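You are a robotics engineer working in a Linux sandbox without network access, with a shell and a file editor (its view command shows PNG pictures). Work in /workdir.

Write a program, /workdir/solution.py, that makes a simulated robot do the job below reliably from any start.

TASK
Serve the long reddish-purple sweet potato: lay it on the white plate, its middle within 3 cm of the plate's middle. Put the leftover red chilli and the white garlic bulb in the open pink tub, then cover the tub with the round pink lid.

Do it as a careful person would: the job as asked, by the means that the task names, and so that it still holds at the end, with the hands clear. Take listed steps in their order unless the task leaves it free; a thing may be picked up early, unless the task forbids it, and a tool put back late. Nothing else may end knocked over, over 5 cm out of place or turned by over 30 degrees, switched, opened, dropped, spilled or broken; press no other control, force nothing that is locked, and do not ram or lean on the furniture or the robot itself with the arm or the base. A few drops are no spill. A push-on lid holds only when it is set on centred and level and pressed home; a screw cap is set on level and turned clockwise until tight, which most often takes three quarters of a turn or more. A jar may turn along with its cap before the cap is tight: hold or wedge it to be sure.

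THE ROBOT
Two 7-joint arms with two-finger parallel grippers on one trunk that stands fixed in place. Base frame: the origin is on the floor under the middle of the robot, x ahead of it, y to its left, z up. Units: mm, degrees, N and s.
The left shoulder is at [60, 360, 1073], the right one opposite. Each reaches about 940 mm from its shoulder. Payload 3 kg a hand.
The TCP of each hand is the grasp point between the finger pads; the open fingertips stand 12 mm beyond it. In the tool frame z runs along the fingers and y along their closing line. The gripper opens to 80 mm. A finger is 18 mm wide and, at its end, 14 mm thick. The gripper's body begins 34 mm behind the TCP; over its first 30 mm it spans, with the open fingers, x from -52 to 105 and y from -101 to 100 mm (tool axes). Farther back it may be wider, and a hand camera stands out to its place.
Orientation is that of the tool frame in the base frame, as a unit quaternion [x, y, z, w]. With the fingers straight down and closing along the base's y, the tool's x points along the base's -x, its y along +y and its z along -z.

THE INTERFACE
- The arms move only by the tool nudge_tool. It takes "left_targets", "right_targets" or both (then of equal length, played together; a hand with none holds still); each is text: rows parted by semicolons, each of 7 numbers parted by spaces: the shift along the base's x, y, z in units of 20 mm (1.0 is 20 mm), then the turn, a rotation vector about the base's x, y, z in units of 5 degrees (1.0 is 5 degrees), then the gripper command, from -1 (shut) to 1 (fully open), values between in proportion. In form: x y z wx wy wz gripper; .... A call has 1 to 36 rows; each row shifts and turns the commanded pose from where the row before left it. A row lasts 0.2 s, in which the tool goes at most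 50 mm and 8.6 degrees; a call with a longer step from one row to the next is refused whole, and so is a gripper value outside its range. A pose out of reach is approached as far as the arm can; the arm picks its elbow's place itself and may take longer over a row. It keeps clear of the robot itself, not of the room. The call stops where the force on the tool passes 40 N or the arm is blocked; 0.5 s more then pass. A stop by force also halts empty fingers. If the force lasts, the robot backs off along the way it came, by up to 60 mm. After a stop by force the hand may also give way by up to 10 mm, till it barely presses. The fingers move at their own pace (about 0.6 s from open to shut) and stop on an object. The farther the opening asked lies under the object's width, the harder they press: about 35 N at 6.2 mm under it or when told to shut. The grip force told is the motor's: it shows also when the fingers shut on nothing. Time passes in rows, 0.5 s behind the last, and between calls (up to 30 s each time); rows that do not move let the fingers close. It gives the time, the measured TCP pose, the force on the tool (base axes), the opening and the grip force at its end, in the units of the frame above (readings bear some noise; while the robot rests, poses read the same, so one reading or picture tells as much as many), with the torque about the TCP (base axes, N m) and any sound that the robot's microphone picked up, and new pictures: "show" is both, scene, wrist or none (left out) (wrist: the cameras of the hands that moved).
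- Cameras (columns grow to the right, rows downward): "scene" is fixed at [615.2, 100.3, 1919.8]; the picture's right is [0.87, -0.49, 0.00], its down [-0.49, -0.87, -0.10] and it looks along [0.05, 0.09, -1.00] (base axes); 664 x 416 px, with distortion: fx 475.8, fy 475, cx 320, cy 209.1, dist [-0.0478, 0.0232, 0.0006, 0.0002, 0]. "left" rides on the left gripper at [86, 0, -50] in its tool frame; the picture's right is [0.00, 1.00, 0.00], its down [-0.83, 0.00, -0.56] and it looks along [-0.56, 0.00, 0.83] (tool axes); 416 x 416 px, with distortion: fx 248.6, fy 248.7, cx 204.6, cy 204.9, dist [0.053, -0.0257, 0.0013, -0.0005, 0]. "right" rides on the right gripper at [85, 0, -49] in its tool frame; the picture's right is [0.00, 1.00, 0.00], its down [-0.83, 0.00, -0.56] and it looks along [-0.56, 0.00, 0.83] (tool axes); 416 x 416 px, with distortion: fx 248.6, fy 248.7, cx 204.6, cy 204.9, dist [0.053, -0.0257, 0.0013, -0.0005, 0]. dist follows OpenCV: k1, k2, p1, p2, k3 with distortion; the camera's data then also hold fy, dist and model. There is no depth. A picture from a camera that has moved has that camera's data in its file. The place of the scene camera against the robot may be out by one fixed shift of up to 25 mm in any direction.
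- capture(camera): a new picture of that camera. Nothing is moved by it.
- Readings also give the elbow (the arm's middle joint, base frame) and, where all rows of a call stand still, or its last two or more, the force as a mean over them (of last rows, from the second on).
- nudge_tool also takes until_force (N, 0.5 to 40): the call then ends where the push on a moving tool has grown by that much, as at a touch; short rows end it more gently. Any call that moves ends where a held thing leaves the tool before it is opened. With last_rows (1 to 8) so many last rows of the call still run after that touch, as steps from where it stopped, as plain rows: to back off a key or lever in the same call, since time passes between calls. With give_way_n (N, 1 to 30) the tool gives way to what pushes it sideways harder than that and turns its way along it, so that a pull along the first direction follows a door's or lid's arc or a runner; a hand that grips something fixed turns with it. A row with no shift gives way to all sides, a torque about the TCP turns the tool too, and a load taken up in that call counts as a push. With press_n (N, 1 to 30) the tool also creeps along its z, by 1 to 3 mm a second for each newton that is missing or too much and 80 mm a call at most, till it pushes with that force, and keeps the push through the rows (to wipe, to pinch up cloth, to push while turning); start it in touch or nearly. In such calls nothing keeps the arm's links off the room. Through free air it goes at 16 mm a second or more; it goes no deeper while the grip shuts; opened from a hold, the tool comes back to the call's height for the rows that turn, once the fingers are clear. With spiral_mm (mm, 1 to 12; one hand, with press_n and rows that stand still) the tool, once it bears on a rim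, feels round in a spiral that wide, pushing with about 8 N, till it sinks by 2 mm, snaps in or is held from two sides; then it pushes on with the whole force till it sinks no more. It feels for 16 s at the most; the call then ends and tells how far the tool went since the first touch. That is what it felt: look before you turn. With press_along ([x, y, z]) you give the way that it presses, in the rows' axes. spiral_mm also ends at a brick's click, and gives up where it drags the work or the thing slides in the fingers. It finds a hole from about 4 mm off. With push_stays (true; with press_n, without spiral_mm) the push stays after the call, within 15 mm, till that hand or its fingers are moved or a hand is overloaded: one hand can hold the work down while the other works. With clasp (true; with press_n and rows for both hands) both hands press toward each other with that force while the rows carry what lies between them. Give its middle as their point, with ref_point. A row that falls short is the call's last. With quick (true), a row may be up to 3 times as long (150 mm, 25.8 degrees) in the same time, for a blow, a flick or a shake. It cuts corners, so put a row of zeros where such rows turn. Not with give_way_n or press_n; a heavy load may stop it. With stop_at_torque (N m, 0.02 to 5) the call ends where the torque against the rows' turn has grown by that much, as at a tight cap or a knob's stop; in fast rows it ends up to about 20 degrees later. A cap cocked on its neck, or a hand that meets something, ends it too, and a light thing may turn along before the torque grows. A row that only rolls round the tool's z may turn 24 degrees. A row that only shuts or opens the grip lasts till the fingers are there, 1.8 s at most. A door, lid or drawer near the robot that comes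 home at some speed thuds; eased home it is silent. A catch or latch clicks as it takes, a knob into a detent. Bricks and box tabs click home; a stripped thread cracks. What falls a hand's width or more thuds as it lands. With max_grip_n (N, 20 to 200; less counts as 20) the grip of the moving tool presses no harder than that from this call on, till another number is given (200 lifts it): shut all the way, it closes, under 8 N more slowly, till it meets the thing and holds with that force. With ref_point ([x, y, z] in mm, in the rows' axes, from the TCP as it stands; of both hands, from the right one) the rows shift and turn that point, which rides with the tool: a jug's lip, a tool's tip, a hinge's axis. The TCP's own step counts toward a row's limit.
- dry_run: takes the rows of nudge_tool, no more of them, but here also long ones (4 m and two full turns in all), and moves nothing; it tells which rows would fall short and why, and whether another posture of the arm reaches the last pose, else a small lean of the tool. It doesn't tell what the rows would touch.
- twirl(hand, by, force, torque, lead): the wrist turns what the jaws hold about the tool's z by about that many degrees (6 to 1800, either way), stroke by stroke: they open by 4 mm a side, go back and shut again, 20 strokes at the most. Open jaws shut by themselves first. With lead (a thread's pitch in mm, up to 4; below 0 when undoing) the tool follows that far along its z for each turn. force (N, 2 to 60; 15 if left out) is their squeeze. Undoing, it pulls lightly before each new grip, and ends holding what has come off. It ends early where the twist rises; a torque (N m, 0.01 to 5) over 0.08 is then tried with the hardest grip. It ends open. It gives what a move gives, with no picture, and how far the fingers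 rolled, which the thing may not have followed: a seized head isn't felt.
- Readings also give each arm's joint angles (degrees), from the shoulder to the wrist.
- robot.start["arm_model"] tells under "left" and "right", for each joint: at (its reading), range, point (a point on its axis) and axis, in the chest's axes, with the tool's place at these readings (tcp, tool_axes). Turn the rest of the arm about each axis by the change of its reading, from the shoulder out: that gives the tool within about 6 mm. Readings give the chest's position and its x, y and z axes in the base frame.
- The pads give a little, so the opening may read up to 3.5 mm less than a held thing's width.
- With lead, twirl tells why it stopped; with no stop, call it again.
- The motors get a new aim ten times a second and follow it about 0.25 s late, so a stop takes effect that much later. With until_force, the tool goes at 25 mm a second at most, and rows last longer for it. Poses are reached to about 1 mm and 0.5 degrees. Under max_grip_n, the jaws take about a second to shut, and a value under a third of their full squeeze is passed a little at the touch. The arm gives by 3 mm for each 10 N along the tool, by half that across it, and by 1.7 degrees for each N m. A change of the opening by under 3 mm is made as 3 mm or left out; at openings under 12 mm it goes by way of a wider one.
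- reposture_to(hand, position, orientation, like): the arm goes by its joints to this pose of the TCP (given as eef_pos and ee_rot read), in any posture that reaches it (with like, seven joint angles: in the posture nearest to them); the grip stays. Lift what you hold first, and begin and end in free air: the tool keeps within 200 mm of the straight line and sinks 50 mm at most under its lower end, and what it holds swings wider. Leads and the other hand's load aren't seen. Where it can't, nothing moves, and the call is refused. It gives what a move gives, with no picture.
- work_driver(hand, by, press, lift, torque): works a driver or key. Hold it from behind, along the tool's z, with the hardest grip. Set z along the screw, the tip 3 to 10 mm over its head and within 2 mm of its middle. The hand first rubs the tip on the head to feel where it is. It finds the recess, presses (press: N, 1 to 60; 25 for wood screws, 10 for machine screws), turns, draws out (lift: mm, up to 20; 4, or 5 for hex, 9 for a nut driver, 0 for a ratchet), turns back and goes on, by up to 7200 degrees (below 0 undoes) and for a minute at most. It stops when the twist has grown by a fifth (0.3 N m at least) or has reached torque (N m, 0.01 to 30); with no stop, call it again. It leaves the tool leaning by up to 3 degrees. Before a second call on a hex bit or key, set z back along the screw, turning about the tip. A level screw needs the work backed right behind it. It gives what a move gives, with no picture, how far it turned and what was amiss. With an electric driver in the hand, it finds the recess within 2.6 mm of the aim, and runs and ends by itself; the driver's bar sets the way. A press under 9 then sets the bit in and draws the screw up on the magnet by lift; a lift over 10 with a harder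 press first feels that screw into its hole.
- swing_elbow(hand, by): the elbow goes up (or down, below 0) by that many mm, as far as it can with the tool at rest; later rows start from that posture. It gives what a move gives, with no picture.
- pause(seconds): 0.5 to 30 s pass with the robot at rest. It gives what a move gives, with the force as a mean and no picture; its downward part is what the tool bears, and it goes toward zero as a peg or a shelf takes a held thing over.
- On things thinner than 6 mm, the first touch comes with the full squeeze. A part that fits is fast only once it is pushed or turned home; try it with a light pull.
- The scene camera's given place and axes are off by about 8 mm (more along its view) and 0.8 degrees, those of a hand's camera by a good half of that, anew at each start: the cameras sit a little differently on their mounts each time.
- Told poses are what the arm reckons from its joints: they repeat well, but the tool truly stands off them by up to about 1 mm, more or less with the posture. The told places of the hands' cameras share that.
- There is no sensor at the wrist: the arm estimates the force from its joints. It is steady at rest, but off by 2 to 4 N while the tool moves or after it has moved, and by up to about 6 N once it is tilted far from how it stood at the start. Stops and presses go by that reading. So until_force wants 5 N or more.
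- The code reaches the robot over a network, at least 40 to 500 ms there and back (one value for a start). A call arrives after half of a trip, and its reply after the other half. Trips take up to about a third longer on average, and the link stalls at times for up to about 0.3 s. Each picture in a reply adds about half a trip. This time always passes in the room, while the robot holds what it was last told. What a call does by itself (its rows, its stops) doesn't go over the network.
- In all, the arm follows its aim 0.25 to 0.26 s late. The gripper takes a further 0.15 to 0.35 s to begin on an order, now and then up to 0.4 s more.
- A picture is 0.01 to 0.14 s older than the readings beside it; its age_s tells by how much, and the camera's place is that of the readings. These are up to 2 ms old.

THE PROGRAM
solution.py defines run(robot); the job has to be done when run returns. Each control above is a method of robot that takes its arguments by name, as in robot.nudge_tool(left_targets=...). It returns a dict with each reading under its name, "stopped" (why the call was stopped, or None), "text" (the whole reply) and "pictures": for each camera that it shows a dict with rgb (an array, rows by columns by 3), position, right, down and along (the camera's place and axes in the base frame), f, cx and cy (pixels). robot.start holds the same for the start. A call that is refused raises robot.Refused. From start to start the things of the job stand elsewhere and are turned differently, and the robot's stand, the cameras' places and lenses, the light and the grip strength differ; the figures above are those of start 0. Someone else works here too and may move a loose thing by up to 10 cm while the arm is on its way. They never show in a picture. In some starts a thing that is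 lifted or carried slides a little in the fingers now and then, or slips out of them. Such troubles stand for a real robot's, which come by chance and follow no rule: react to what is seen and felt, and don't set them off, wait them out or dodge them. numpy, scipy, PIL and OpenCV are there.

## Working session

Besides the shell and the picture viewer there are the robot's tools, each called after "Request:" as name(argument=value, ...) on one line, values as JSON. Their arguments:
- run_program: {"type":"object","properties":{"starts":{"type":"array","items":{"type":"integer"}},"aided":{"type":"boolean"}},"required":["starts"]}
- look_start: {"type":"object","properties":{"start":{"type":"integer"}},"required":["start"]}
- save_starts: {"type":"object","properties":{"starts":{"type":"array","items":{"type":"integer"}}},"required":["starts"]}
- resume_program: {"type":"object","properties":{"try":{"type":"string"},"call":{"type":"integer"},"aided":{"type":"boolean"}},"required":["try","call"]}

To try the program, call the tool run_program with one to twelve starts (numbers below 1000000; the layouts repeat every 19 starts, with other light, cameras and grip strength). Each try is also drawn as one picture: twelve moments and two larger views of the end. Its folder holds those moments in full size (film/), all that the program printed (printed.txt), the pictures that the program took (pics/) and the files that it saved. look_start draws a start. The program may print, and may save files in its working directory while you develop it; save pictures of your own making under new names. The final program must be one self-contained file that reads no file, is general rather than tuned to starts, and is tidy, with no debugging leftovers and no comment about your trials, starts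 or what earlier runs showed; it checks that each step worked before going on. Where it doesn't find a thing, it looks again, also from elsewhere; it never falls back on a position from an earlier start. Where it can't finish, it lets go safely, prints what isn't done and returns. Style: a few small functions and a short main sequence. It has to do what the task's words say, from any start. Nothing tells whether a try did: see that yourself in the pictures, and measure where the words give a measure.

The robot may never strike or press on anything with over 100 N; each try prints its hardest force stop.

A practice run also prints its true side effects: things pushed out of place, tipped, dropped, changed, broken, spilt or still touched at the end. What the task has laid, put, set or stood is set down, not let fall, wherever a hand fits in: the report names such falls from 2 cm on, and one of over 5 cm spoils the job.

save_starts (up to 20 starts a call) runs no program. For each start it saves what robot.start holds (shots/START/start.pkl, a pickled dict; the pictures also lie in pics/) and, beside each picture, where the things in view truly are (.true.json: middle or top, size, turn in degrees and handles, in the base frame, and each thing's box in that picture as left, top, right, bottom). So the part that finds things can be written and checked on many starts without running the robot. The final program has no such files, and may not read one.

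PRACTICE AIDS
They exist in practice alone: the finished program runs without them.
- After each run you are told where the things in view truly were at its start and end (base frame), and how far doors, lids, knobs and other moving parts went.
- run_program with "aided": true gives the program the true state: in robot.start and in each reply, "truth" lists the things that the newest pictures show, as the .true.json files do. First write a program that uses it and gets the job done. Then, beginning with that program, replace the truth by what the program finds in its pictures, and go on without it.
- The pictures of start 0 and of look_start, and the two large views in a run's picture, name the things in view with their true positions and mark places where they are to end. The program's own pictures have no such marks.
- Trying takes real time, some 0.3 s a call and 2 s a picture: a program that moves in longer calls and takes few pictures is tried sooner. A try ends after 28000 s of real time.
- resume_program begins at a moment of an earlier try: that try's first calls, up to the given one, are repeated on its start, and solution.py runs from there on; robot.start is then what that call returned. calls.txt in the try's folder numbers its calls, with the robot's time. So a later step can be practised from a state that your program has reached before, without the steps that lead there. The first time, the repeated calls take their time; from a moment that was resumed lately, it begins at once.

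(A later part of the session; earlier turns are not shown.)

View /workdir/runs/052_start152/film.png

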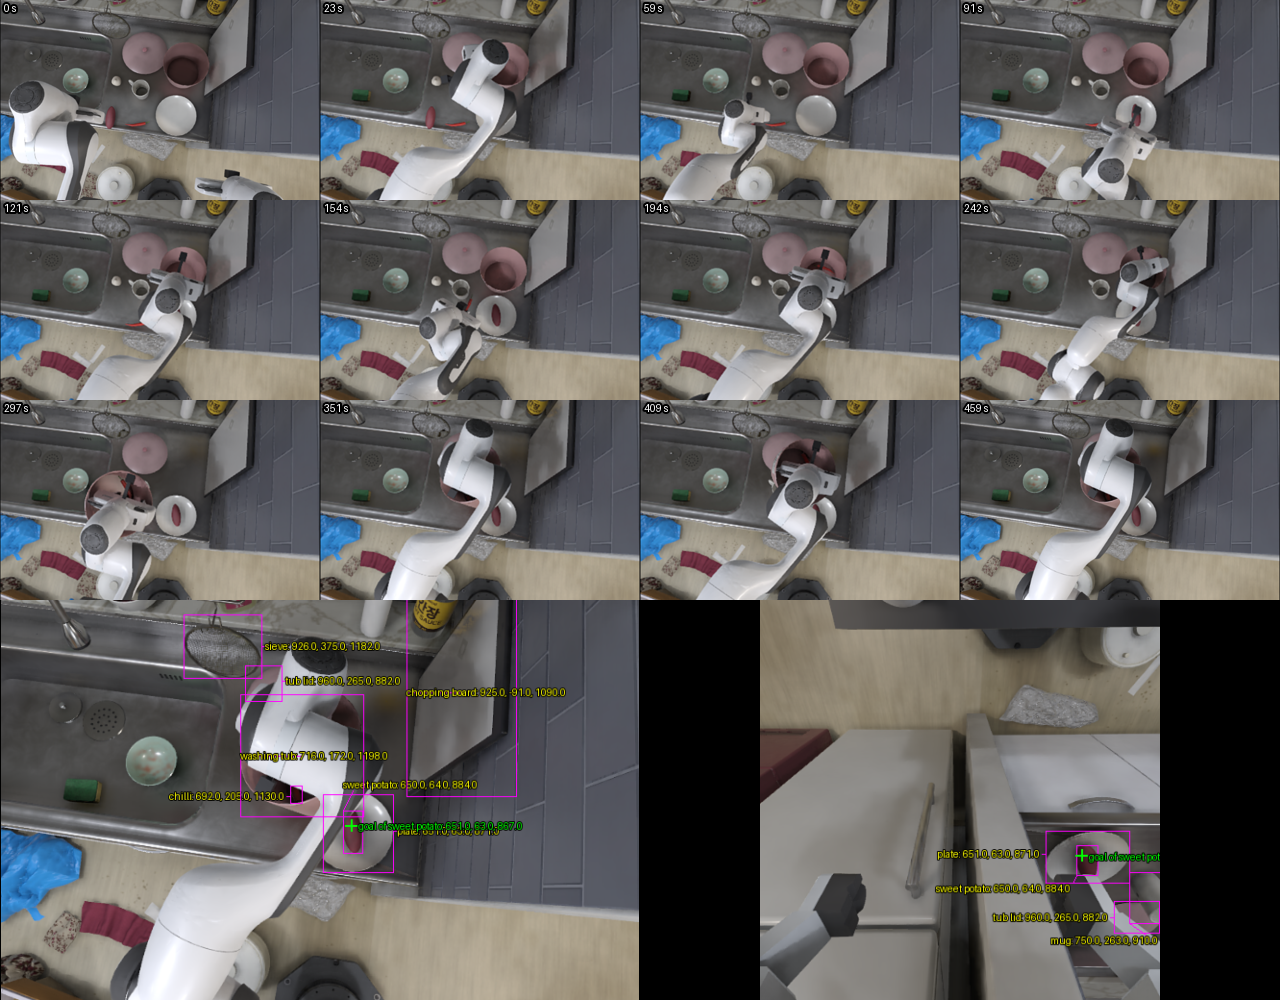

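```bash
cd /workdir && cat mk.sh && wc -l src/*.py && sed -n 95,130p runs/052_start152/calls.txt | cut -c1-400 && cat runs/052_start152/printed.txt | head -50
```

```text
#!/bin/bash
cd /workdir/src
case $1 in
 aided) cat a_head.py z_log.py b_aided.py c_plan.py d_act.py > ../solution.py;;
 dev) cat a_head.py z_log.py b_see.py c_plan.py d_act.py > ../solution.py;;
 exp) cat a_head.py z_log.py b_aided.py c_plan.py d_act.py ../$2 > ../solution.py;;
 final) cat a_head.py b_see.py c_plan.py d_act.py | grep -v '#DBG' > ../solution.py;;
esac
cd ..; python3 -c "import solution" && wc -l solution.py
  170 src/a_head.py
   23 src/b_aided.py
  262 src/b_see.py
  255 src/c_plan.py
  378 src/d_act.py
   18 src/z_log.py
 1106 total
95 204.8 s nudge_tool
96 205.8 s swing_elbow
97 207.7 s nudge_tool
98 208.8 s swing_elbow
99 209.0 s capture
100 210.1 s nudge_tool
101 215.0 s nudge_tool
102 217.4 s nudge_tool
103 218.7 s nudge_tool
104 225.1 s nudge_tool
105 226.2 s swing_elbow
106 229.8 s nudge_tool
107 230.8 s swing_elbow
108 231.0 s capture
109 232.9 s nudge_tool
110 240.6 s nudge_tool
111 242.3 s nudge_tool
112 244.1 s nudge_tool
113 245.8 s nudge_tool
114 249.4 s nudge_tool
115 251.3 s nudge_tool
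116 252.4 s swing_elbow
117 258.5 s nudge_tool
118 258.7 s capture
119 261.4 s nudge_tool
120 262.4 s swing_elbow
121 262.6 s capture
122 265.0 s nudge_tool
123 266.0 s swing_elbow
124 266.2 s capture
125 268.7 s nudge_tool
126 269.7 s swing_elbow
127 271.7 s nudge_tool
128 272.7 s swing_elbow
129 272.9 s capture
130 275.8 s nudge_tool
Trying again: the garlic is not to be seen.
Trying again: the garlic is not to be seen.
Trying again: the garlic is not to be seen.
Trying again: the garlic is not to be seen.
Trying again: the garlic is not to be seen.
Stopped because the garlic is not to be seen. Not done: garlic to tub, lid to tub.
```

```bash
cd /workdir && cat src/a_head.py src/c_plan.py
```

```text
"""Serve the sweet potato on the plate, put the chilli and the garlic in the tub, and cover it.

The left arm does the work. Lengths are in mm and angles in degrees. Places are given in the
counter's frame: its origin is the top's front corner by the wall, x runs into the counter,
y along its front edge and z up. A pose is [x, y, z, lean x, lean y, spin]: the TCP, how far the
fingers lean from straight down toward x and y, and how far the hand is turned about them.
"""
from collections import namedtuple

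import cv2
import numpy as np
from numpy.linalg import norm
from scipy.optimize import differential_evolution, least_squares
from scipy.spatial.transform import Rotation

GOALS = {"potato": "plate", "chilli": "tub", "garlic": "tub", "lid": "tub"}
TOLERANCE = {"potato": 18, "chilli": 80, "garlic": 80, "lid": 10}       # from the goal's middle
FOODS = ["potato", "chilli", "garlic"]

DOWN = Rotation.from_quat([0, 1, 0, 0])
UP = np.array([0, 0, 1, 0, 0, 0])
REACH = 714                                    # shoulder to wrist, arm nearly straight
CAMERA, CAMERA_AXIS = np.array([86, 0, -50]), np.array([-0.56, 0, 0.83])        # in the tool frame
PARKED = np.array([260, -260, 1250])           # where the right hand waits, in the base frame

COUNTER_HEIGHT, COUNTER_DEPTH, SINK_EDGE = 860, 600, 545
FURNITURE = np.array([                         # boxes to keep out of: low corner, high corner
    [[-45, -400, -99], [900, 0, 900]],         # side wall (a fridge, with its handles)
    [[212, 0, 0], [900, 40, 110]],             # leaning chopping board, foot
    [[212, 0, 0], [900, 31, 470]],             # leaning chopping board, upper part
    [[330, 0, 405], [900, 1200, 900]],         # rack
    [[170, 0, 680], [900, 1200, 900]]], np.float32)     # wall cupboard
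SIEVE = (386, 479, 310, 84, 24)                # hangs from the rack: middle, radius, half thickness
BESIDE_SIEVE = np.array([SIEVE[0] + 12, SIEVE[1] - 100, 0])
VIEWS = [((200, 340, 0), 400, -10),            # of the counter: target, height and twist of the hand
         ((200, 300, 0), 400, -100), ((310, 200, 0), 420, -165), ((190, 340, 0), 420, -180)]

# Each thing as upright solids in a row: (place along the thing, foot radius, top radius, height).
SOLIDS = {
    "potato": [(-35, 21, 21, 42), (0, 23, 23, 42), (35, 21, 21, 42)],
    "chilli": [(along, 10, 10, 15) for along in (-44, -22, 0, 22, 44)],
    "garlic": [(0, 25, 25, 46)],
    "plate": [(0, 100, 100, 21)],
    "tub": [(0, 84, 108, 126)],
    "lid": [(0, 120, 120, 14), (0, 80, 80, 25), (0, 12, 12, 44)],
    "mug": [(0, 41, 41, 100), (52, 12, 12, 90), (68, 12, 12, 90)],
}
TUB_INSIDE = (78, 102.5, 126)
TUB_FLOOR, PLATE_FLOOR, LID_SEAT = 4, 4, 126
SUPPORTS = [("tub", 80, TUB_FLOOR), ("plate", 95, PLATE_FLOOR), ("lid", 115, 20)]   # radius, height
DEBUG = False #DBG

# How to take hold: the TCP's height, the opening before and while holding, the squeeze, the
# wanted shift and pitch toward the camera's side, and the leeway in shift, pitch, roll, yaw.
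Grip = namedtuple("Grip", "height opening holding force shift pitch leeway")
GRIPS = {
    "potato": Grip(20, 72, (30, 56), 20, 0, 0, (10, 15, 10, 8)),
    "chilli": Grip(0, 40, (5, 23), 20, 23, 17, (2, 7, 3, 8)),
    "garlic": Grip(21, 72, (34, 57), 30, 0, 0, (0.5, 15, 8, 999)),
    "lid": Grip(41, 48, (7, 27), 40, 0, 0, (1, 15, 3, 999)),
}
# How to slide a thing with shut fingers: where they may stand ahead of its middle and how high,
# their way until they touch, and the longest way with it.
Stroke = namedtuple("Stroke", "leads height slack longest")
STROKES = {"tub": Stroke([68, -146], 112, 20, 50), "lid": Stroke([97], 29, 0, 35)}

APPROACH, TUB_RISE = 70, 135                   # the hand's last way down: to a thing, into the tub
CREEP = 20                                     # the last of that way is gone slowest, for a soft touch
RELEASE = 8                                    # the fingers open by this much inside the tub
EASY_REACH = 845                               # from the shoulder to the tub's middle, seen from above

Thing = namedtuple("Thing", "place yaw")       # middle of its foot; direction of its long axis
Load = namedtuple("Load", "name thing grasp opening balls")


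class Trouble(Exception):
    """A step did not go as it should."""


# ---------------------------------------------------------------- geometry

def turn(yaw):
    return Rotation.from_rotvec(np.multiply.outer(yaw, [0, 0, 1]), degrees=True)


def unit(vectors):
    return vectors / norm(vectors, axis=-1, keepdims=True)


def bearing(vector):
    return np.degrees(np.arctan2(vector[..., 1], vector[..., 0]))


def rotation(pose):
    """The tool's orientation in a pose, or in each of many."""
    lean = pose[..., [4, 3, 3]] * [1, -1, 0]
    return Rotation.from_rotvec(lean, degrees=True) * turn(pose[..., 5]) * DOWN


def slant(poses):
    """How far the hand's camera looks away from straight down."""
    return np.degrees(np.arccos(-rotation(poses).apply(unit(CAMERA_AXIS))[:, 2]))


def pose_of(place, tool, spin_near):
    """The pose of a tool's place and orientation, with the spin that is nearest to spin_near."""
    along = tool.apply([0, 0, 1])
    lean = along[:2] * np.degrees(np.arccos(min(-along[2], 1))) / max(norm(along[:2]), 1e-9)
    spin = (rotation(np.r_[place, lean, 0]).inv() * tool).as_rotvec(degrees=True)[2]
    return np.r_[place, lean, spin_near + (180 - spin - spin_near) % 360 - 180]


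def block(sections, step):
    """Points on a block through rectangular sections (x0, x1, y0, y1, z), as balls of no size."""
    points = []
    for near, far in zip(sections, sections[1:]):
        size = np.abs([far[1] - far[0], far[3] - far[2], far[4] - near[4]])
        grid = np.stack(np.meshgrid(*[np.linspace(0, 1, int(s / step) + 2) for s in size]), -1)
        u, v, w = grid[(grid[..., :2] % 1 == 0).any(-1)].T
        x0, x1, y0, y1, z = np.outer(near, 1 - w) + np.outer(far, w)
        points.append(np.c_[x0 + u * (x1 - x0), y0 + v * (y1 - y0), z, 0 * z])
    return np.unique(np.vstack(points), axis=0)


def hand_balls(opening, step):
    """The hand as balls (x, y, z, radius) in the tool frame."""
    finger = block([(-9, 9, 0, 14, 12), (-10, 10, 0, 26, -34)], step) + [0, opening / 2, 0, 0]
    body = block([(-16, 16, -93, 93, -34), (-16, 16, -100, 100, -42), (-21, 21, -100, 100, -98)], step)
    bracket = block([(-52, -29, -16, 16, -46), (-52, -29, -16, 16, -80)], step)
    camera = [[89, 0, -63, 22], [62, 0, -77, 8], [45, 0, -85, 8]]
    flange = [[0, -93, -106, 11], [0, 50, -135, 40]] + [[0, 0, z, 45] for z in (-125, -165, -205, -250)]
    return np.vstack([finger, finger * [1, -1, 1, 1], body, bracket, camera, flange])


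def thing_balls(name, thing):
    """A thing as balls (x, y, z, radius) in the counter's frame."""
    balls = []
    for along, radius, _, height in SOLIDS[name]:
        spokes = np.arange(0, 360, 12) if radius > height else np.zeros(1)
        ring = turn(spokes).apply([radius - height / 2 if radius > height else 0, 0, height / 2])
        ring += thing.place + turn(thing.yaw).apply([along, 0, 0])
        balls.append(np.c_[ring, np.full(len(ring), height / 2)])
    return np.vstack(balls)


def placed(balls, poses):
    """The centres of balls that ride with the tool, for each pose: [axis, pose, ball]."""
    axes = rotation(poses).as_matrix().transpose(1, 0, 2).astype(np.float32)
    return axes @ balls[:, :3].T.astype(np.float32) + poses.T[:3, :, None].astype(np.float32)


def solid_gaps(points, place, foot, top, height):
    """How far points lie outside an upright solid's side, and how far above its top."""
    x, y, z = points - np.float32(place)[:, None, None]
    side = np.sqrt(x * x + y * y) - foot - (top - foot) / height * z.clip(0, height)
    return side, z - height


def distance(excess):
    """The signed distance from a body, given how far a point lies beyond each of its faces."""
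    excess = np.asarray(excess)
    return np.sqrt((excess.clip(0) ** 2).sum(0)) + np.minimum(excess.max(0), 0)


def cheapest(cost, bounds, rounds):
    """The values within the bounds for which cost, given many rows of values, is least."""
    found = differential_evolution(
        lambda values: cost(values.T), bounds, maxiter=rounds, popsize=10, tol=0, seed=0,
        recombination=0.9, polish=False, vectorized=True, updating="deferred")
    return found.x, found.fun


# ---------------------------------------------------------------- planning

class Planner:
    """Chooses poses and routes that are in reach and clear of the furniture and the things."""

    TIGHT, FORBIDDEN = 50, 400                 # costs above which a pose is cramped, or impossible

    def __init__(self, shoulder):
        self.shoulder = shoulder
        self.things = {}

    def ahead(self, place):
        return bearing(place[..., :3] - self.shoulder)

    def berth(self):
        """The tub's place, or one a little nearer if the hand cannot get deep into it there."""
        way = (self.shoulder - self.things["tub"].place) * [1, 1, 0]
        return self.things["tub"].place + unit(way) * np.clip(norm(way) - EASY_REACH, 0, 26)

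    def wrist(self, poses):
        """The wrist with the elbow up: its joint, housing and forearm, its twist and its bend."""
        axes = rotation(poses).as_matrix()
        along, flange = axes[:, :, 2], poses[:, :3] - 207 * axes[:, :, 2]
        elbow = self.shoulder + [0, 0, 200]
        for _ in range(3):
            side = unit(np.cross(elbow - flange, along))
            joint = flange + 88 * np.cross(along, side)
            stretch = norm(self.shoulder - joint, axis=1, keepdims=True)
            back = (self.shoulder - joint) / stretch
            rise = np.arccos(((stretch ** 2 + 47600) / (786 * stretch)).clip(-1, 1)) + 0.21
            forearm = np.cos(rise) * back + np.sin(rise) * unit([0, 0, 1] - back * back[:, 2:])
            elbow = joint + 384 * forearm
        twist = np.degrees(np.arctan2((axes[:, :, 0] * side).sum(1), -(axes[:, :, 1] * side).sum(1)))
        twist += 360 * np.round((poses[:, 5] - self.ahead(poses) - twist) / 360)
        bend = np.degrees(np.arcsin((forearm * np.cross(along, side)).sum(1)))
        parts = np.stack([joint, joint + 72 * side, joint + 50 * side + 110 * forearm]).T
        return parts.astype(np.float32), twist, bend

    def gaps(self, points, without):
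        """The distance from each point to the nearest piece of furniture or thing."""
        x, y, z = points - np.float32(SIEVE[:3])[:, None, None]
        gaps = distance([np.sqrt(y * y + z * z) - SIEVE[3], np.abs(x) - SIEVE[4]])
        for low, high in FURNITURE[..., None, None]:
            gaps = np.minimum(gaps, distance(np.maximum(low - points, points - high)))
        for name, thing in self.things.items():
            for along, *size in SOLIDS[name] * (name not in without):
                place = thing.place + turn(thing.yaw).apply([along, 0, 0])
                gaps = np.minimum(gaps, distance(solid_gaps(points, place, *size)))
        return gaps

    def strain(self, poses, balls, without=(), margin=20):
        """The cost of each pose: mild within margin of something, steep if it cannot be taken."""
        shape, poses = poses.shape[:-1], poses.reshape(-1, 6)
        wrist, twist, bend = self.wrist(poses)
        points = np.concatenate([placed(balls, poses), wrist], axis=2)
        radii = np.r_[balls[:, 3], 53, 53, 50].astype(np.float32)
        gap = (self.gaps(points, without) - radii).min(1)
        stretch = norm(wrist[:, :, 0].T - self.shoulder, axis=1)
        faults = np.array([1 - gap, -(points[2] - radii).min(1) - 1, stretch - REACH, 255 - stretch,
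                           twist - 105, -198 - twist, 10 - bend])
        return (np.maximum(margin - gap, 0) ** 2 / 20 + 200 * faults.clip(0).sum(0)).reshape(shape)

    def best_pose(self, poses_of, cost, ranges, purpose, rounds, limit=FORBIDDEN):
        """The cheapest of the poses that poses_of makes from values within one of the ranges."""
        found = [cheapest(lambda v: cost(poses_of(v), v), bounds, rounds) for bounds in ranges]
        if DEBUG: print([(f[0].round(),round(f[1],1)) for f in found]) #DBG
        values, least = min(found, key=lambda candidate: candidate[1])
        if least > limit:
            raise Trouble(f"no clear pose in reach to {purpose}")
        return poses_of(values[None])[0]

    def view(self, target, height, twist=-165):
        """A pose that shows the target from above, with the hand turned by about twist."""
        spin, hand = self.ahead(np.array(target)) + twist, hand_balls(80, 30)

        def poses_of(v):
            camera = CAMERA + np.outer(v[:, 0], CAMERA_AXIS + [0.1, 0, 0.07])
            return np.c_[target - rotation(np.c_[v[:, :3], v[:, 1:]]).apply(camera), v[:, 1:]]

        def cost(poses, v):
            off = np.c_[slant(poses), v[:, 0] - height, poses[:, 5] - spin] / [8, 25, 12]
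            return (off ** 2).sum(1) + self.sideways(poses) + self.strain(poses, hand, margin=45)

        bounds = [(height - 90, height + 60), (-45, 45), (-45, 45), (spin - 50, spin + 50)]
        return self.best_pose(poses_of, cost, [bounds], "look", 20)

    def sideways(self, poses):
        """The cost of leaning across the arm, which swings the wrist and the elbow about."""
        return (turn(-self.ahead(poses)).apply(poses[:, 3:] * [1, 1, 0])[:, 1] / 12) ** 2

    def grasp(self, name, limit=FORBIDDEN):
        """A pose that takes a thing by its middle, and leaves room to lift it."""
        thing, grip = self.things[name], GRIPS[name]
        axis, hand = turn(thing.yaw).apply([1, 0, 0]), hand_balls(grip.opening, 18)
        tips, body = hand[hand[:, 2] == 12], hand[hand[:, 2] < -30]
        below = [other for other, _, _ in SUPPORTS if thing.place[2] > 0 and other in self.things
                 and norm(self.things[other].place[:2] - thing.place[:2]) < 110]
        onward = np.array([[-45, 10, 125, 0, 0, 0]])
        if name == "lid":
            above_tub = self.things["tub"].place - thing.place + [0, 0, LID_SEAT + APPROACH]
            onward = np.vstack([onward, np.r_[above_tub, 0, 0, 0]])

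        def poses_of(v):
            poses = np.c_[0 * v[:, :3], v[:, 1:]]
            camera_side = rotation(poses).apply([1, 0, 0])
            way = np.outer(np.sign(camera_side @ axis), axis)
            poses[:, 2] = np.maximum(grip.height, 0.5 - placed(tips, poses)[2].min(1))
            poses[:, :3] += thing.place + way * v[:, :1]
            return poses

        def cost(poses, v):
            axes = np.degrees(np.arcsin(rotation(poses).as_matrix().clip(-1, 1)))
            skew = np.degrees(np.arcsin((rotation(poses).apply([0, 1, 0]) @ axis).clip(-1, 1)))
            off = np.c_[v[:, 0] - grip.shift, axes[:, 2, 0] + grip.pitch, axes[:, 2, 1], skew] / grip.leeway
            approach = np.linspace(poses, poses + APPROACH * UP, 3)
            twist = poses[:, 5] - self.ahead(poses)
            return ((off ** 2).sum(1) + ((twist + 130) / 70) ** 2 + (slant(poses) / 50) ** 4
                    + self.sideways(poses) / 4 + self.strain(poses, body, margin=12)
                    + self.strain(approach, hand, [name] + below).max(0)
                    + self.strain(poses + onward[:, None], body, margin=20).sum(0))

        ahead, shifts = self.ahead(thing.place), (-2 * grip.leeway[0], grip.shift + grip.leeway[0])
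        ranges = [[shifts, (-45, 50), (-45, 45), (spin, spin + 90)] for spin in ahead + [-200, -110, -20]]
        return self.best_pose(poses_of, cost, ranges, f"take the {name}", 35, limit)

    def is_handy(self, name):
        try:
            return self.grasp(name, self.TIGHT) is not None
        except Trouble:
            return False

    def set_down(self, load, target, without):
        """A pose that stands the held thing on the target, turned as suits, and off the wall if cramped."""
        balls = np.vstack([hand_balls(load.opening + 20, 18), load.balls])

        def poses_of(v):
            lean = turn(v[:, 0]).apply(load.grasp[3:] * [1, 1, 0])[:, :2]
            place = target + turn(v[:, 0]).apply(load.grasp[:3] - load.thing.place)
            return np.c_[place + np.outer(v[:, 1], [0, 1, 0]), lean, load.grasp[5] + v[:, 0]]

        def cost(poses, v):
            way = np.linspace(poses, poses + APPROACH * UP, 3)
            return ((v[:, 0] / 60) ** 2 + 3 * v[:, 1] + self.sideways(poses) / 4
                    + self.strain(way, balls, without).max(0))

        return self.best_pose(poses_of, cost, [[(-180, 180), (0, 14)]], f"set the {load.name} down", 40)

    def into_tub(self, load):
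        """The pose that brings the held thing lowest in the tub: one end of the hand dips in."""
        tub, hand = self.things["tub"], hand_balls(load.opening + RELEASE, 7)
        held = load.balls.copy()
        held[:, 3] += norm(held[:, :3], axis=1) / 10       # a trailing end may be bent or askew
        balls = np.vstack([hand[hand[:, 2] > -140], held, held + [0, 0, 20, 0]])
        outline = hand_balls(load.opening + RELEASE, 30)

        def poses_of(v):
            return v + np.r_[tub.place, 0, 0, 0]

        def cost(poses, v):
            side, above = solid_gaps(placed(balls, v), [0, 0, 0], *TUB_INSIDE)
            room = (distance([-side, above]) - balls[:, 3]).min(1)
            heights = placed(held, v)[2] - TUB_FLOOR
            way = np.stack([poses, poses + TUB_RISE * UP])
            return (heights.mean(1) + 20 * np.maximum(-room, 0) + 2 * (held[:, 3] - heights).max(1).clip(0)
                    + self.strain(way, outline, ["tub", "chilli"], 15).max(0))

        ranges = [[(-30, 60), (-60, 60), (40, 100), (5, 50), (-40, 35), (spin, spin + 90)]
                  for spin in self.ahead(tub.place) + [-220, -170, 30]]
        return self.best_pose(poses_of, cost, ranges, "reach into the tub", 130)

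    def stroke(self, name, goal):
        """The shift of the hand that slides a thing toward a goal."""
        way = goal - self.things[name].place
        return np.r_[unit(way) * (STROKES[name].slack + min(norm(way), STROKES[name].longest)), 0, 0, 0]

    def touch(self, name, shift):
        """A pose that sets the shut fingers at a thing, with room to draw or push it by shift."""
        spot, hand = self.things[name].place + [0, 0, STROKES[name].height], hand_balls(0, 18)
        ahead, body = self.ahead(spot), hand[hand[:, 2] < -30]

        def poses_of(v):
            return np.c_[spot + np.outer(v[:, 0], unit(shift[:3])), v[:, 1:]]

        def cost(poses, v):
            way = np.stack([poses + APPROACH * UP, poses, poses + shift / 2, poses + shift])
            off = (v[:, 1:] - [0, 0, ahead - 160]) / 20
            return ((off ** 2).sum(1) + self.strain(way, hand, [name]).max(0)
                    + self.strain(poses, body, margin=6))

        ranges = [[(lead, lead + 1), (-20, 50), (-40, 40), (spin, spin + 110)]
                  for lead in STROKES[name].leads for spin in ahead + [-200, -10]]
        return self.best_pose(poses_of, cost, ranges, f"slide the {name}", 30)

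    def hazard(self, poses):
        """The cost of carrying a thing high, or above a place from which it could not be fetched."""
        x, y, z = np.moveaxis(poses, -1, 0)[:3]
        beyond = np.maximum(50 - x, 0) + np.maximum(y - SINK_EDGE + 50, 0)
        if "mug" in self.things:
            from_mug = norm(poses[..., :2] - self.things["mug"].place[:2], axis=-1)
            beyond = beyond + np.maximum(75 - from_mug, 0)
        return beyond / 3 + z / 20

    def lift(self, load):
        """A pose that lifts the held thing a little, and draws it out from under what overhangs it."""
        balls = np.vstack([hand_balls(load.opening, 18), load.balls])

        def poses_of(v):
            return load.grasp + 20 * UP + np.pad(v, [(0, 0), (0, 4)])

        def cost(poses, v):
            return (v ** 2).sum(1) / 300 + self.strain(poses, balls) + self.hazard(poses)

        return self.best_pose(poses_of, cost, [[(-45, 45)] * 2], "lift", 15, np.inf)

    def squeeze(self, ways, balls, samples, margin):
        """The poses along ways, their strain, and how far that exceeds what the ends make unavoidable."""
        poses = np.linspace(ways[:, :-1], ways[:, 1:], samples, axis=2)
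        strain = self.strain(poses, balls, margin=margin)
        along = strain.reshape(len(ways), -1)
        leaving, arriving = np.minimum.accumulate(along, 1), np.minimum.accumulate(along[:, ::-1], 1)
        return poses, strain, (along - np.maximum(leaving, arriving[:, ::-1])).max(1)

    def route(self, start, goal, opening, load=None):
        """Poses that lead from start to goal: straight if that is clear, else by two corners."""
        balls = np.vstack([hand_balls(opening, 30)] + ([load.balls] if load else []))
        if not load and self.squeeze(np.array([[start, goal]]), balls, 40, 30)[2] < 0.1:
            return [goal]

        def corners(v):
            ways = np.tile([start, start, goal, goal], (len(v), 1, 1))
            ways[:, 1:3, :3] += v[:, :6].reshape(-1, 2, 3)
            ways[:, 1:3, 3:] = start[3:] + v[:, 6:8, None] * (goal - start)[3:]
            ways[:, 1, 3:5] += v[:, 8:]
            return ways

        def cost(v):
            poses, strain, excess = self.squeeze(corners(v), balls, samples, 35)
            lengths = norm(np.diff(corners(v), axis=1) * [1, 1, 1, 2, 2, 2], axis=2)
            if load:
                strain += self.hazard(poses) + np.maximum(min(start[2], goal[2]) - poses[..., 2], 0)
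            return ((strain.mean(2) + 10) * lengths).sum(1) / 300 + excess

        bounds = [(-120, 60), (-90, 90), (-30, 160)] * 2 + [(0, 1)] * 2 + [(-15, 15)] * 2
        for rounds, samples in (25, 12), (70, 26):
            values, _ = cheapest(cost, bounds, rounds)
            ways = corners(values[None])
            excess = self.squeeze(ways, balls, 40, 20)[2]
            if excess < 4:
                break
        if DEBUG: print(ways[0].round(),excess,rounds) #DBG
        if excess > self.FORBIDDEN:
            raise Trouble("no clear way for the hand")
        return ways[0, 1:]
```

```bash
cd /workdir && cat src/d_act.py
```

```text
# ---------------------------------------------------------------- moving

def as_rows(places, tools, gripper):
    """The rows of nudge_tool that lead through the places and orientations of the base frame."""
    turns = (tools[1:] * tools[:-1].inv()).as_rotvec(degrees=True)
    steps = np.c_[np.diff(places, axis=0) / 20, turns / 5, np.full(len(turns), gripper)]
    return [" ".join(f"{value:.4f}" for value in step) for step in steps]


def park_right_arm(hand):
    """Draw the right hand gently off the side wall, out from the counter, and to its own side."""
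    start = np.array(hand.reply["right_eef_pos"])
    x, y, z = hand.local(start)
    y += 20 if y > 0 else 0
    out = hand.corner + hand.heading.apply([[x - 30, y, z], [min(x - 30, -170), y, z]])
    corners = np.vstack([start, out, PARKED])
    places = np.vstack([*np.linspace(corners[:-1], corners[1:], 12, endpoint=False, axis=1), PARKED])
    rows = as_rows(places, Rotation.identity(len(places)), 1)
    if hand.robot.nudge_tool(right_targets="; ".join(rows), until_force=15)["stopped"]:
        print("The right hand touched something; it stays where it is.")


class Hand:
    """The left hand, moved in the counter's frame."""

    def __init__(self, robot):
        self.robot, self.reply, self.gripper = robot, robot.start, 1
        self.heading, self.corner = turn(0), np.zeros(3)
        self.reframe(turn(0), [0, 0, COUNTER_HEIGHT])

    def reframe(self, heading, origin):
        """Take for the counter's frame one that is given in the frame used so far."""
        self.heading, self.corner = self.heading * heading, self.corner + self.heading.apply(origin)
        start = self.robot.start
        self.shoulder = self.local(np.add(start["chest position"], start["arm_model"]["left"]["point"][0]))
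        self.read(self.reply)

    def local(self, place):
        return self.heading.inv().apply(place - self.corner)

    def read(self, reply):
        place = self.local(np.array(reply["left_eef_pos"]))
        tool = self.heading.inv() * Rotation.from_quat(reply["left_ee_rot"])
        self.pose = pose_of(place, tool, bearing(place - self.shoulder) + reply["left_joint angles"][6])
        self.opening, self.reply = reply["left_opening"], reply

    def path(self, poses, step):
        """The poses after each row, on straight lines through the given ones."""
        path = [self.pose]
        for pose in poses:
            change = pose - path[-1]
            count = int(max(norm(change[:3]) / step, norm(change[3:]) / 7)) + 1
            path.extend(np.linspace(path[-1], pose, count + 1)[1:])
        return path[1:]

    def move(self, poses, step=35, **options):
        """Go through the poses. Returns why the hand was stopped, or None."""
        path = np.array([self.pose] + self.path(poses, step))
        rows = as_rows(self.heading.apply(path[:, :3]), self.heading * rotation(path), self.gripper)
        for first in range(0, len(rows), 36):
            reply = self.robot.nudge_tool(left_targets="; ".join(rows[first:first + 36]), **options)
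            self.read(reply)
            if reply["stopped"]:
                break
        log("move", self, poses[-1]) #DBG
        return reply["stopped"]

    def go(self, poses, step=35):
        """Go through free air."""
        stopped = self.move(poses, step)
        if stopped or norm(self.pose - poses[-1]) > 12:
            raise Trouble(f"the hand did not get where it was to go ({stopped or 'out of reach'})")

    def sweep(self, poses, step):
        """Go a long way in stages, and bring the elbow back up after each: turns make it sink."""
        path = self.path(poses, step)
        stages = int(np.abs(np.diff([self.pose] + path, axis=0)[:, 3:]).sum() / 90) + 1
        for stage in np.array_split(path, stages):
            self.go(stage, 50)
            self.read(self.robot.swing_elbow(hand="left", by=300))
            log("swing", self, stage[-1]) #DBG

    def feel(self, pose):
        """Go slowly toward a pose until something is touched twice. Returns the way that is left."""
        for _ in range(4):
            before = self.pose
            near = pose + (before - pose) * CREEP / max(norm(before - pose), CREEP)
            stopped = self.move(np.linspace(near, pose, 12), step=5, until_force=6)
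            if not stopped or norm(self.pose - before) < 3:
                break
        return norm(self.pose[:3] - pose[:3])

    def rise(self, height):
        self.go([self.pose + height * UP], step=15)

    def is_empty(self):
        """Whether the fingers, told to shut, have nothing between them."""
        return self.opening < 3

    def set_opening(self, opening, **options):
        self.gripper = np.clip(opening / 40 - 1, -1, 1)
        rows = [f"0 0 0 0 0 0 {self.gripper:.4f}"] * 3
        self.read(self.robot.nudge_tool(left_targets="; ".join(rows), **options))
        log("grip", self, self.pose) #DBG

    def release_narrowly(self):
        """Open the fingers a little, and wider if the thing is then still felt between them."""
        held = self.opening
        for widen in (RELEASE, 2 * RELEASE, 3 * RELEASE):
            self.set_opening(held + widen)
            self.set_opening(held - 8)
            if self.opening < held - 5:
                break
            self.rise(3)
        self.set_opening(held + RELEASE)       # the feeling may have pinched it where it lies


# ---------------------------------------------------------------- the job

class Job:
    """Looks at the counter, and takes and places things on it."""

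    def __init__(self, robot):
        self.hand = Hand(robot)
        self.eye, self.plan = Eye(self.hand), Planner(self.hand.shoulder)
        self.things, self.load, self.berth = self.plan.things, None, None
        self.done = dict.fromkeys(GOALS, False)

    def travel(self, goal):
        way = self.plan.route(self.hand.pose, goal, self.hand.opening, self.load)
        LOG.append(f' ROUTE {np.round(way).tolist()}') #DBG
        self.hand.sweep(way, 25 if self.load else 35)

    def picture_of(self, *view):
        """Go to a view and take a picture, with empty fingers opened out of its way."""
        self.travel(self.plan.view(*view))
        if not self.load and self.hand.opening < 60:
            self.hand.set_opening(80)
        return self.eye.picture()

    def spot(self, picture, name, last=None, lenience=0):
        """Bring a thing's place up to date if the picture shows it, and tell whether it does."""
        thing = picture.search(name, last, lenience)
        note_sighting(self, name, thing, lenience) #DBG
        if thing:
            self.things[name] = picture.supported(name, thing, self.things)
        return thing is not None

    def align(self, pictures, headings, play):
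        """Move the frame onto the counter, as the first of the pictures shows it."""
        frame = find_counter(pictures[0], headings, play)
        for part in [self.hand] + pictures:
            part.reframe(*frame)
        self.plan.shoulder = self.hand.shoulder

    def survey(self):
        """Find the counter and the things on it, and calibrate the cameras on them."""
        first = self.eye.picture("scene")
        self.align([first], bearing(first.middle()) + np.arange(-55, 35, 0.5), play=6)
        park_right_arm(self.hand)
        pictures = [self.eye.picture("scene")] + [self.picture_of(*view) for view in VIEWS]
        self.eye.calibrate(pictures)
        self.align(pictures, np.arange(-3, 3, 0.2), play=0)
        for picture in pictures:
            for name in OUTLINES:
                self.spot(picture, name)
        for name in OUTLINES:
            if name not in self.things and name != "mug":
                self.find(name)
        self.berth = self.plan.berth()

    def find(self, name):
        """Look for a thing from above where it was last seen, then from elsewhere; returns the picture."""
        last = self.things.get(name)
        for view in ([(last.place, 340)] if last else []) + VIEWS[::-1] + [None]:
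            picture = self.picture_of(*view) if view else self.eye.picture("scene")
            for other in OUTLINES:
                if other != name and other in self.things and not self.load:
                    self.spot(picture, other, self.things[other])
            if last and self.spot(picture, name, last, LENIENCE) or self.spot(picture, name):
                return picture
        raise Trouble(f"the {name} is not to be seen")

    def confirm(self, name):
        """Look at a thing from close by; False if it cannot be made out there."""
        if self.load and self.load.name == "lid":
            return True                        # the lid fills the picture
        picture = self.eye.picture()
        return self.spot(picture, name, self.things[name]) or picture.agrees(name, self.things[name])

    def is_done(self, name):
        """Look whether a thing lies at its goal."""
        picture = self.find(name)
        if name == "lid":
            self.things["tub"] = picture.tub_beside(self.things["lid"]) or self.things["tub"]
        offset = self.things[name].place - self.things[GOALS[name]].place
        self.done[name] = norm(offset[:2]) < TOLERANCE[name]
        return self.done[name]

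    def approach(self, name, choose, height, opening=None):
        """Go to this height above the chosen pose and look again; choose anew while the thing moves."""
        for attempt in range(5):
            pose, before = choose(), self.things[name].place
            if opening is not None:
                self.hand.set_opening(opening)
            self.travel(pose + height * UP)
            if not self.confirm(name) and attempt % 2 == 0:
                print("unconfirmed", name) #DBG
                self.find(name)
            elif norm(shift := self.things[name].place - before) < 8:
                pose[:3] += shift
                self.hand.go([pose + height * UP])
                return pose
        raise Trouble(f"the {name} does not stay in its place")

    def check_hold(self):
        if self.hand.is_empty():
            raise Trouble(f"the {self.load.name} has slipped out of the hand")

    def pick(self, name):
        """Take hold of a thing and lift it a little."""
        def choose():
            if name == "lid":
                self.draw_lid_nearer()
            return self.plan.grasp(name)

        grip = GRIPS[name]
        grasp = self.approach(name, choose, APPROACH, grip.opening)
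        if self.hand.feel(grasp) > 5:
            raise Trouble(f"something is in the way of the fingers at the {name}")
        self.hand.set_opening(0, max_grip_n=grip.force)
        if not grip.holding[0] < self.hand.opening < grip.holding[1]:
            raise Trouble(f"the fingers did not close on the {name}")
        thing, grasp = self.things.pop(name), self.hand.pose
        balls = thing_balls(name, thing)
        balls[:, :3] = rotation(grasp).inv().apply(balls[:, :3] - grasp[:3])
        if name in FOODS:
            balls[:, 1] = 0                    # the fingers have turned it square to them
        self.load = Load(name, thing, grasp, self.hand.opening, balls)
        self.hand.go([self.plan.lift(self.load)], step=8)
        self.check_hold()
        if name == "lid" and abs(self.hand.opening - self.load.opening) > 1:
            self.let_go()
            raise Trouble("the knob has slid in the fingers")

    def unload(self, place):
        """Note that the thing that was held is now at about this place."""
        load, self.load = self.load, None
        self.things[load.name] = Thing(place, load.thing.yaw + self.hand.pose[5] - load.grasp[5])

    def set_on(self, goal, height):
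        """Set the held thing on the middle of another."""
        def choose():
            return self.plan.set_down(self.load, self.things[goal].place + [0, 0, height], [goal])

        pose = self.approach(goal, choose, 45)
        self.check_hold()
        if self.hand.feel(pose - 12 * UP) < 2:
            raise Trouble(f"the {goal} does not bear the {self.load.name}")
        self.hand.rise(2)
        self.hand.set_opening(self.hand.opening + 22)
        self.unload(self.things[goal].place + [0, 0, height])
        self.hand.rise(APPROACH)

    def set_into_tub(self, leeway):
        """Let the held thing go as low in the tub as the hand gets, within leeway of the plan."""
        def choose():
            if norm(self.berth - self.things["tub"].place) > 25:
                self.travel(self.load.grasp + 45 * UP)
                self.let_go()
                raise Trouble("the tub has to be brought back first")
            return self.plan.into_tub(self.load)

        pose = self.approach("tub", choose, TUB_RISE)
        self.check_hold()
        if self.hand.feel(pose - 2 * UP) > 2 + leeway:
            self.hand.go([pose + TUB_RISE * UP], step=10)
            raise Trouble("the hand does not get down into the tub")
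        self.check_hold()
        note_release(self, pose) #DBG
        self.hand.release_narrowly()
        self.unload(self.things["tub"].place + [0, 0, TUB_FLOOR])
        self.hand.go([pose + TUB_RISE * UP], step=10)

    def reach_to(self, name, goal):
        """Bring the shut fingers above a thing; returns their pose at it and the stroke toward the goal."""
        def choose():
            return self.plan.touch(name, self.plan.stroke(name, goal))

        return self.approach(name, choose, APPROACH, opening=0), self.plan.stroke(name, goal)

    def settle_tub(self):
        """While the open tub stands off its berth, slide it there by its wall."""
        for _ in range(5):
            if norm(self.berth - self.things["tub"].place) < 15 or self.things["lid"].place[2]:
                return
            pose, stroke = self.reach_to("tub", self.berth)
            if self.hand.feel(pose) < 5:
                self.hand.move([pose + stroke], step=5, until_force=10)
                self.hand.go([self.hand.pose - 12 * unit(stroke)])
            self.hand.rise(APPROACH)
            self.find("tub")

    def draw_lid_nearer(self):
        """While the knob is hard to get at, slide the lid out from under the sieve by the fingertips."""
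        for _ in range(4):
            way = BESIDE_SIEVE - self.things["lid"].place
            if norm(way) < 25 or way[2] or self.plan.is_handy("lid"):
                return
            pose, stroke = self.reach_to("lid", BESIDE_SIEVE)
            self.hand.feel(pose - 12 * UP)
            self.hand.move([self.hand.pose + stroke], step=5, press_n=10, press_along=[0, 0, -1])
            self.hand.rise(APPROACH)
            self.find("lid")

    def back_off(self):
        """After a mishap: keep what is still held, else open the hand, and draw back."""
        if self.load and self.hand.is_empty():
            self.unload(self.hand.pose[:3] * [1, 1, 0])
        elif not self.load:
            self.hand.set_opening(self.hand.opening + 10)
        if self.hand.pose[2] < 110:
            self.hand.move([self.hand.pose + 60 * UP], step=10)

    def let_go(self):
        """Lower what is still held until it is borne, open the hand and draw it back."""
        if self.load:
            self.hand.feel(self.hand.pose - (self.hand.pose[2] - 10) * UP)
            self.hand.set_opening(self.hand.opening + 22)
            self.unload(self.hand.pose[:3] * [1, 1, 0])
            self.hand.move([self.hand.pose + 60 * UP], step=10)

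    def deliver(self, name, attempt):
        """Take a thing, unless it is in the hand already, and set it down at its goal."""
        if not self.load:
            if GOALS[name] == "tub":
                self.settle_tub()
            self.pick(name)
        elif name != "lid":
            self.find(GOALS[name])
        if name == "potato":
            self.set_on("plate", PLATE_FLOOR)
        elif name == "lid":
            self.set_on("tub", LID_SEAT)
        else:
            self.set_into_tub(leeway=9 + 2 * attempt)

    def put(self, name):
        """Bring a thing to its goal, and see that it is there; try again after a mishap."""
        for attempt in range(6):
            try:
                if attempt and not self.load and self.is_done(name):
                    return
                self.deliver(name, attempt)
            except Trouble as trouble:
                print(f"Trying again: {trouble}.")
                self.back_off()
        if self.load or not self.is_done(name):
            raise Trouble(f"the {name} would not go to the {GOALS[name]}")


def run(robot):
    job = Job(robot)
    try:
        job.survey()
        job.put("potato")
        job.put("chilli")
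        job.put("garlic")
        job.put("lid")
        if not job.is_done("potato"):
            job.put("potato")
    except (Trouble, robot.Refused) as trouble:
        undone = [f"{name} to {goal}" for name, goal in GOALS.items() if not job.done[name]]
        print(f"Stopped because {trouble}. Not done: {', '.join(undone) or 'the last look'}.")
        job.let_go()
    finally: finish(job) #DBG
```

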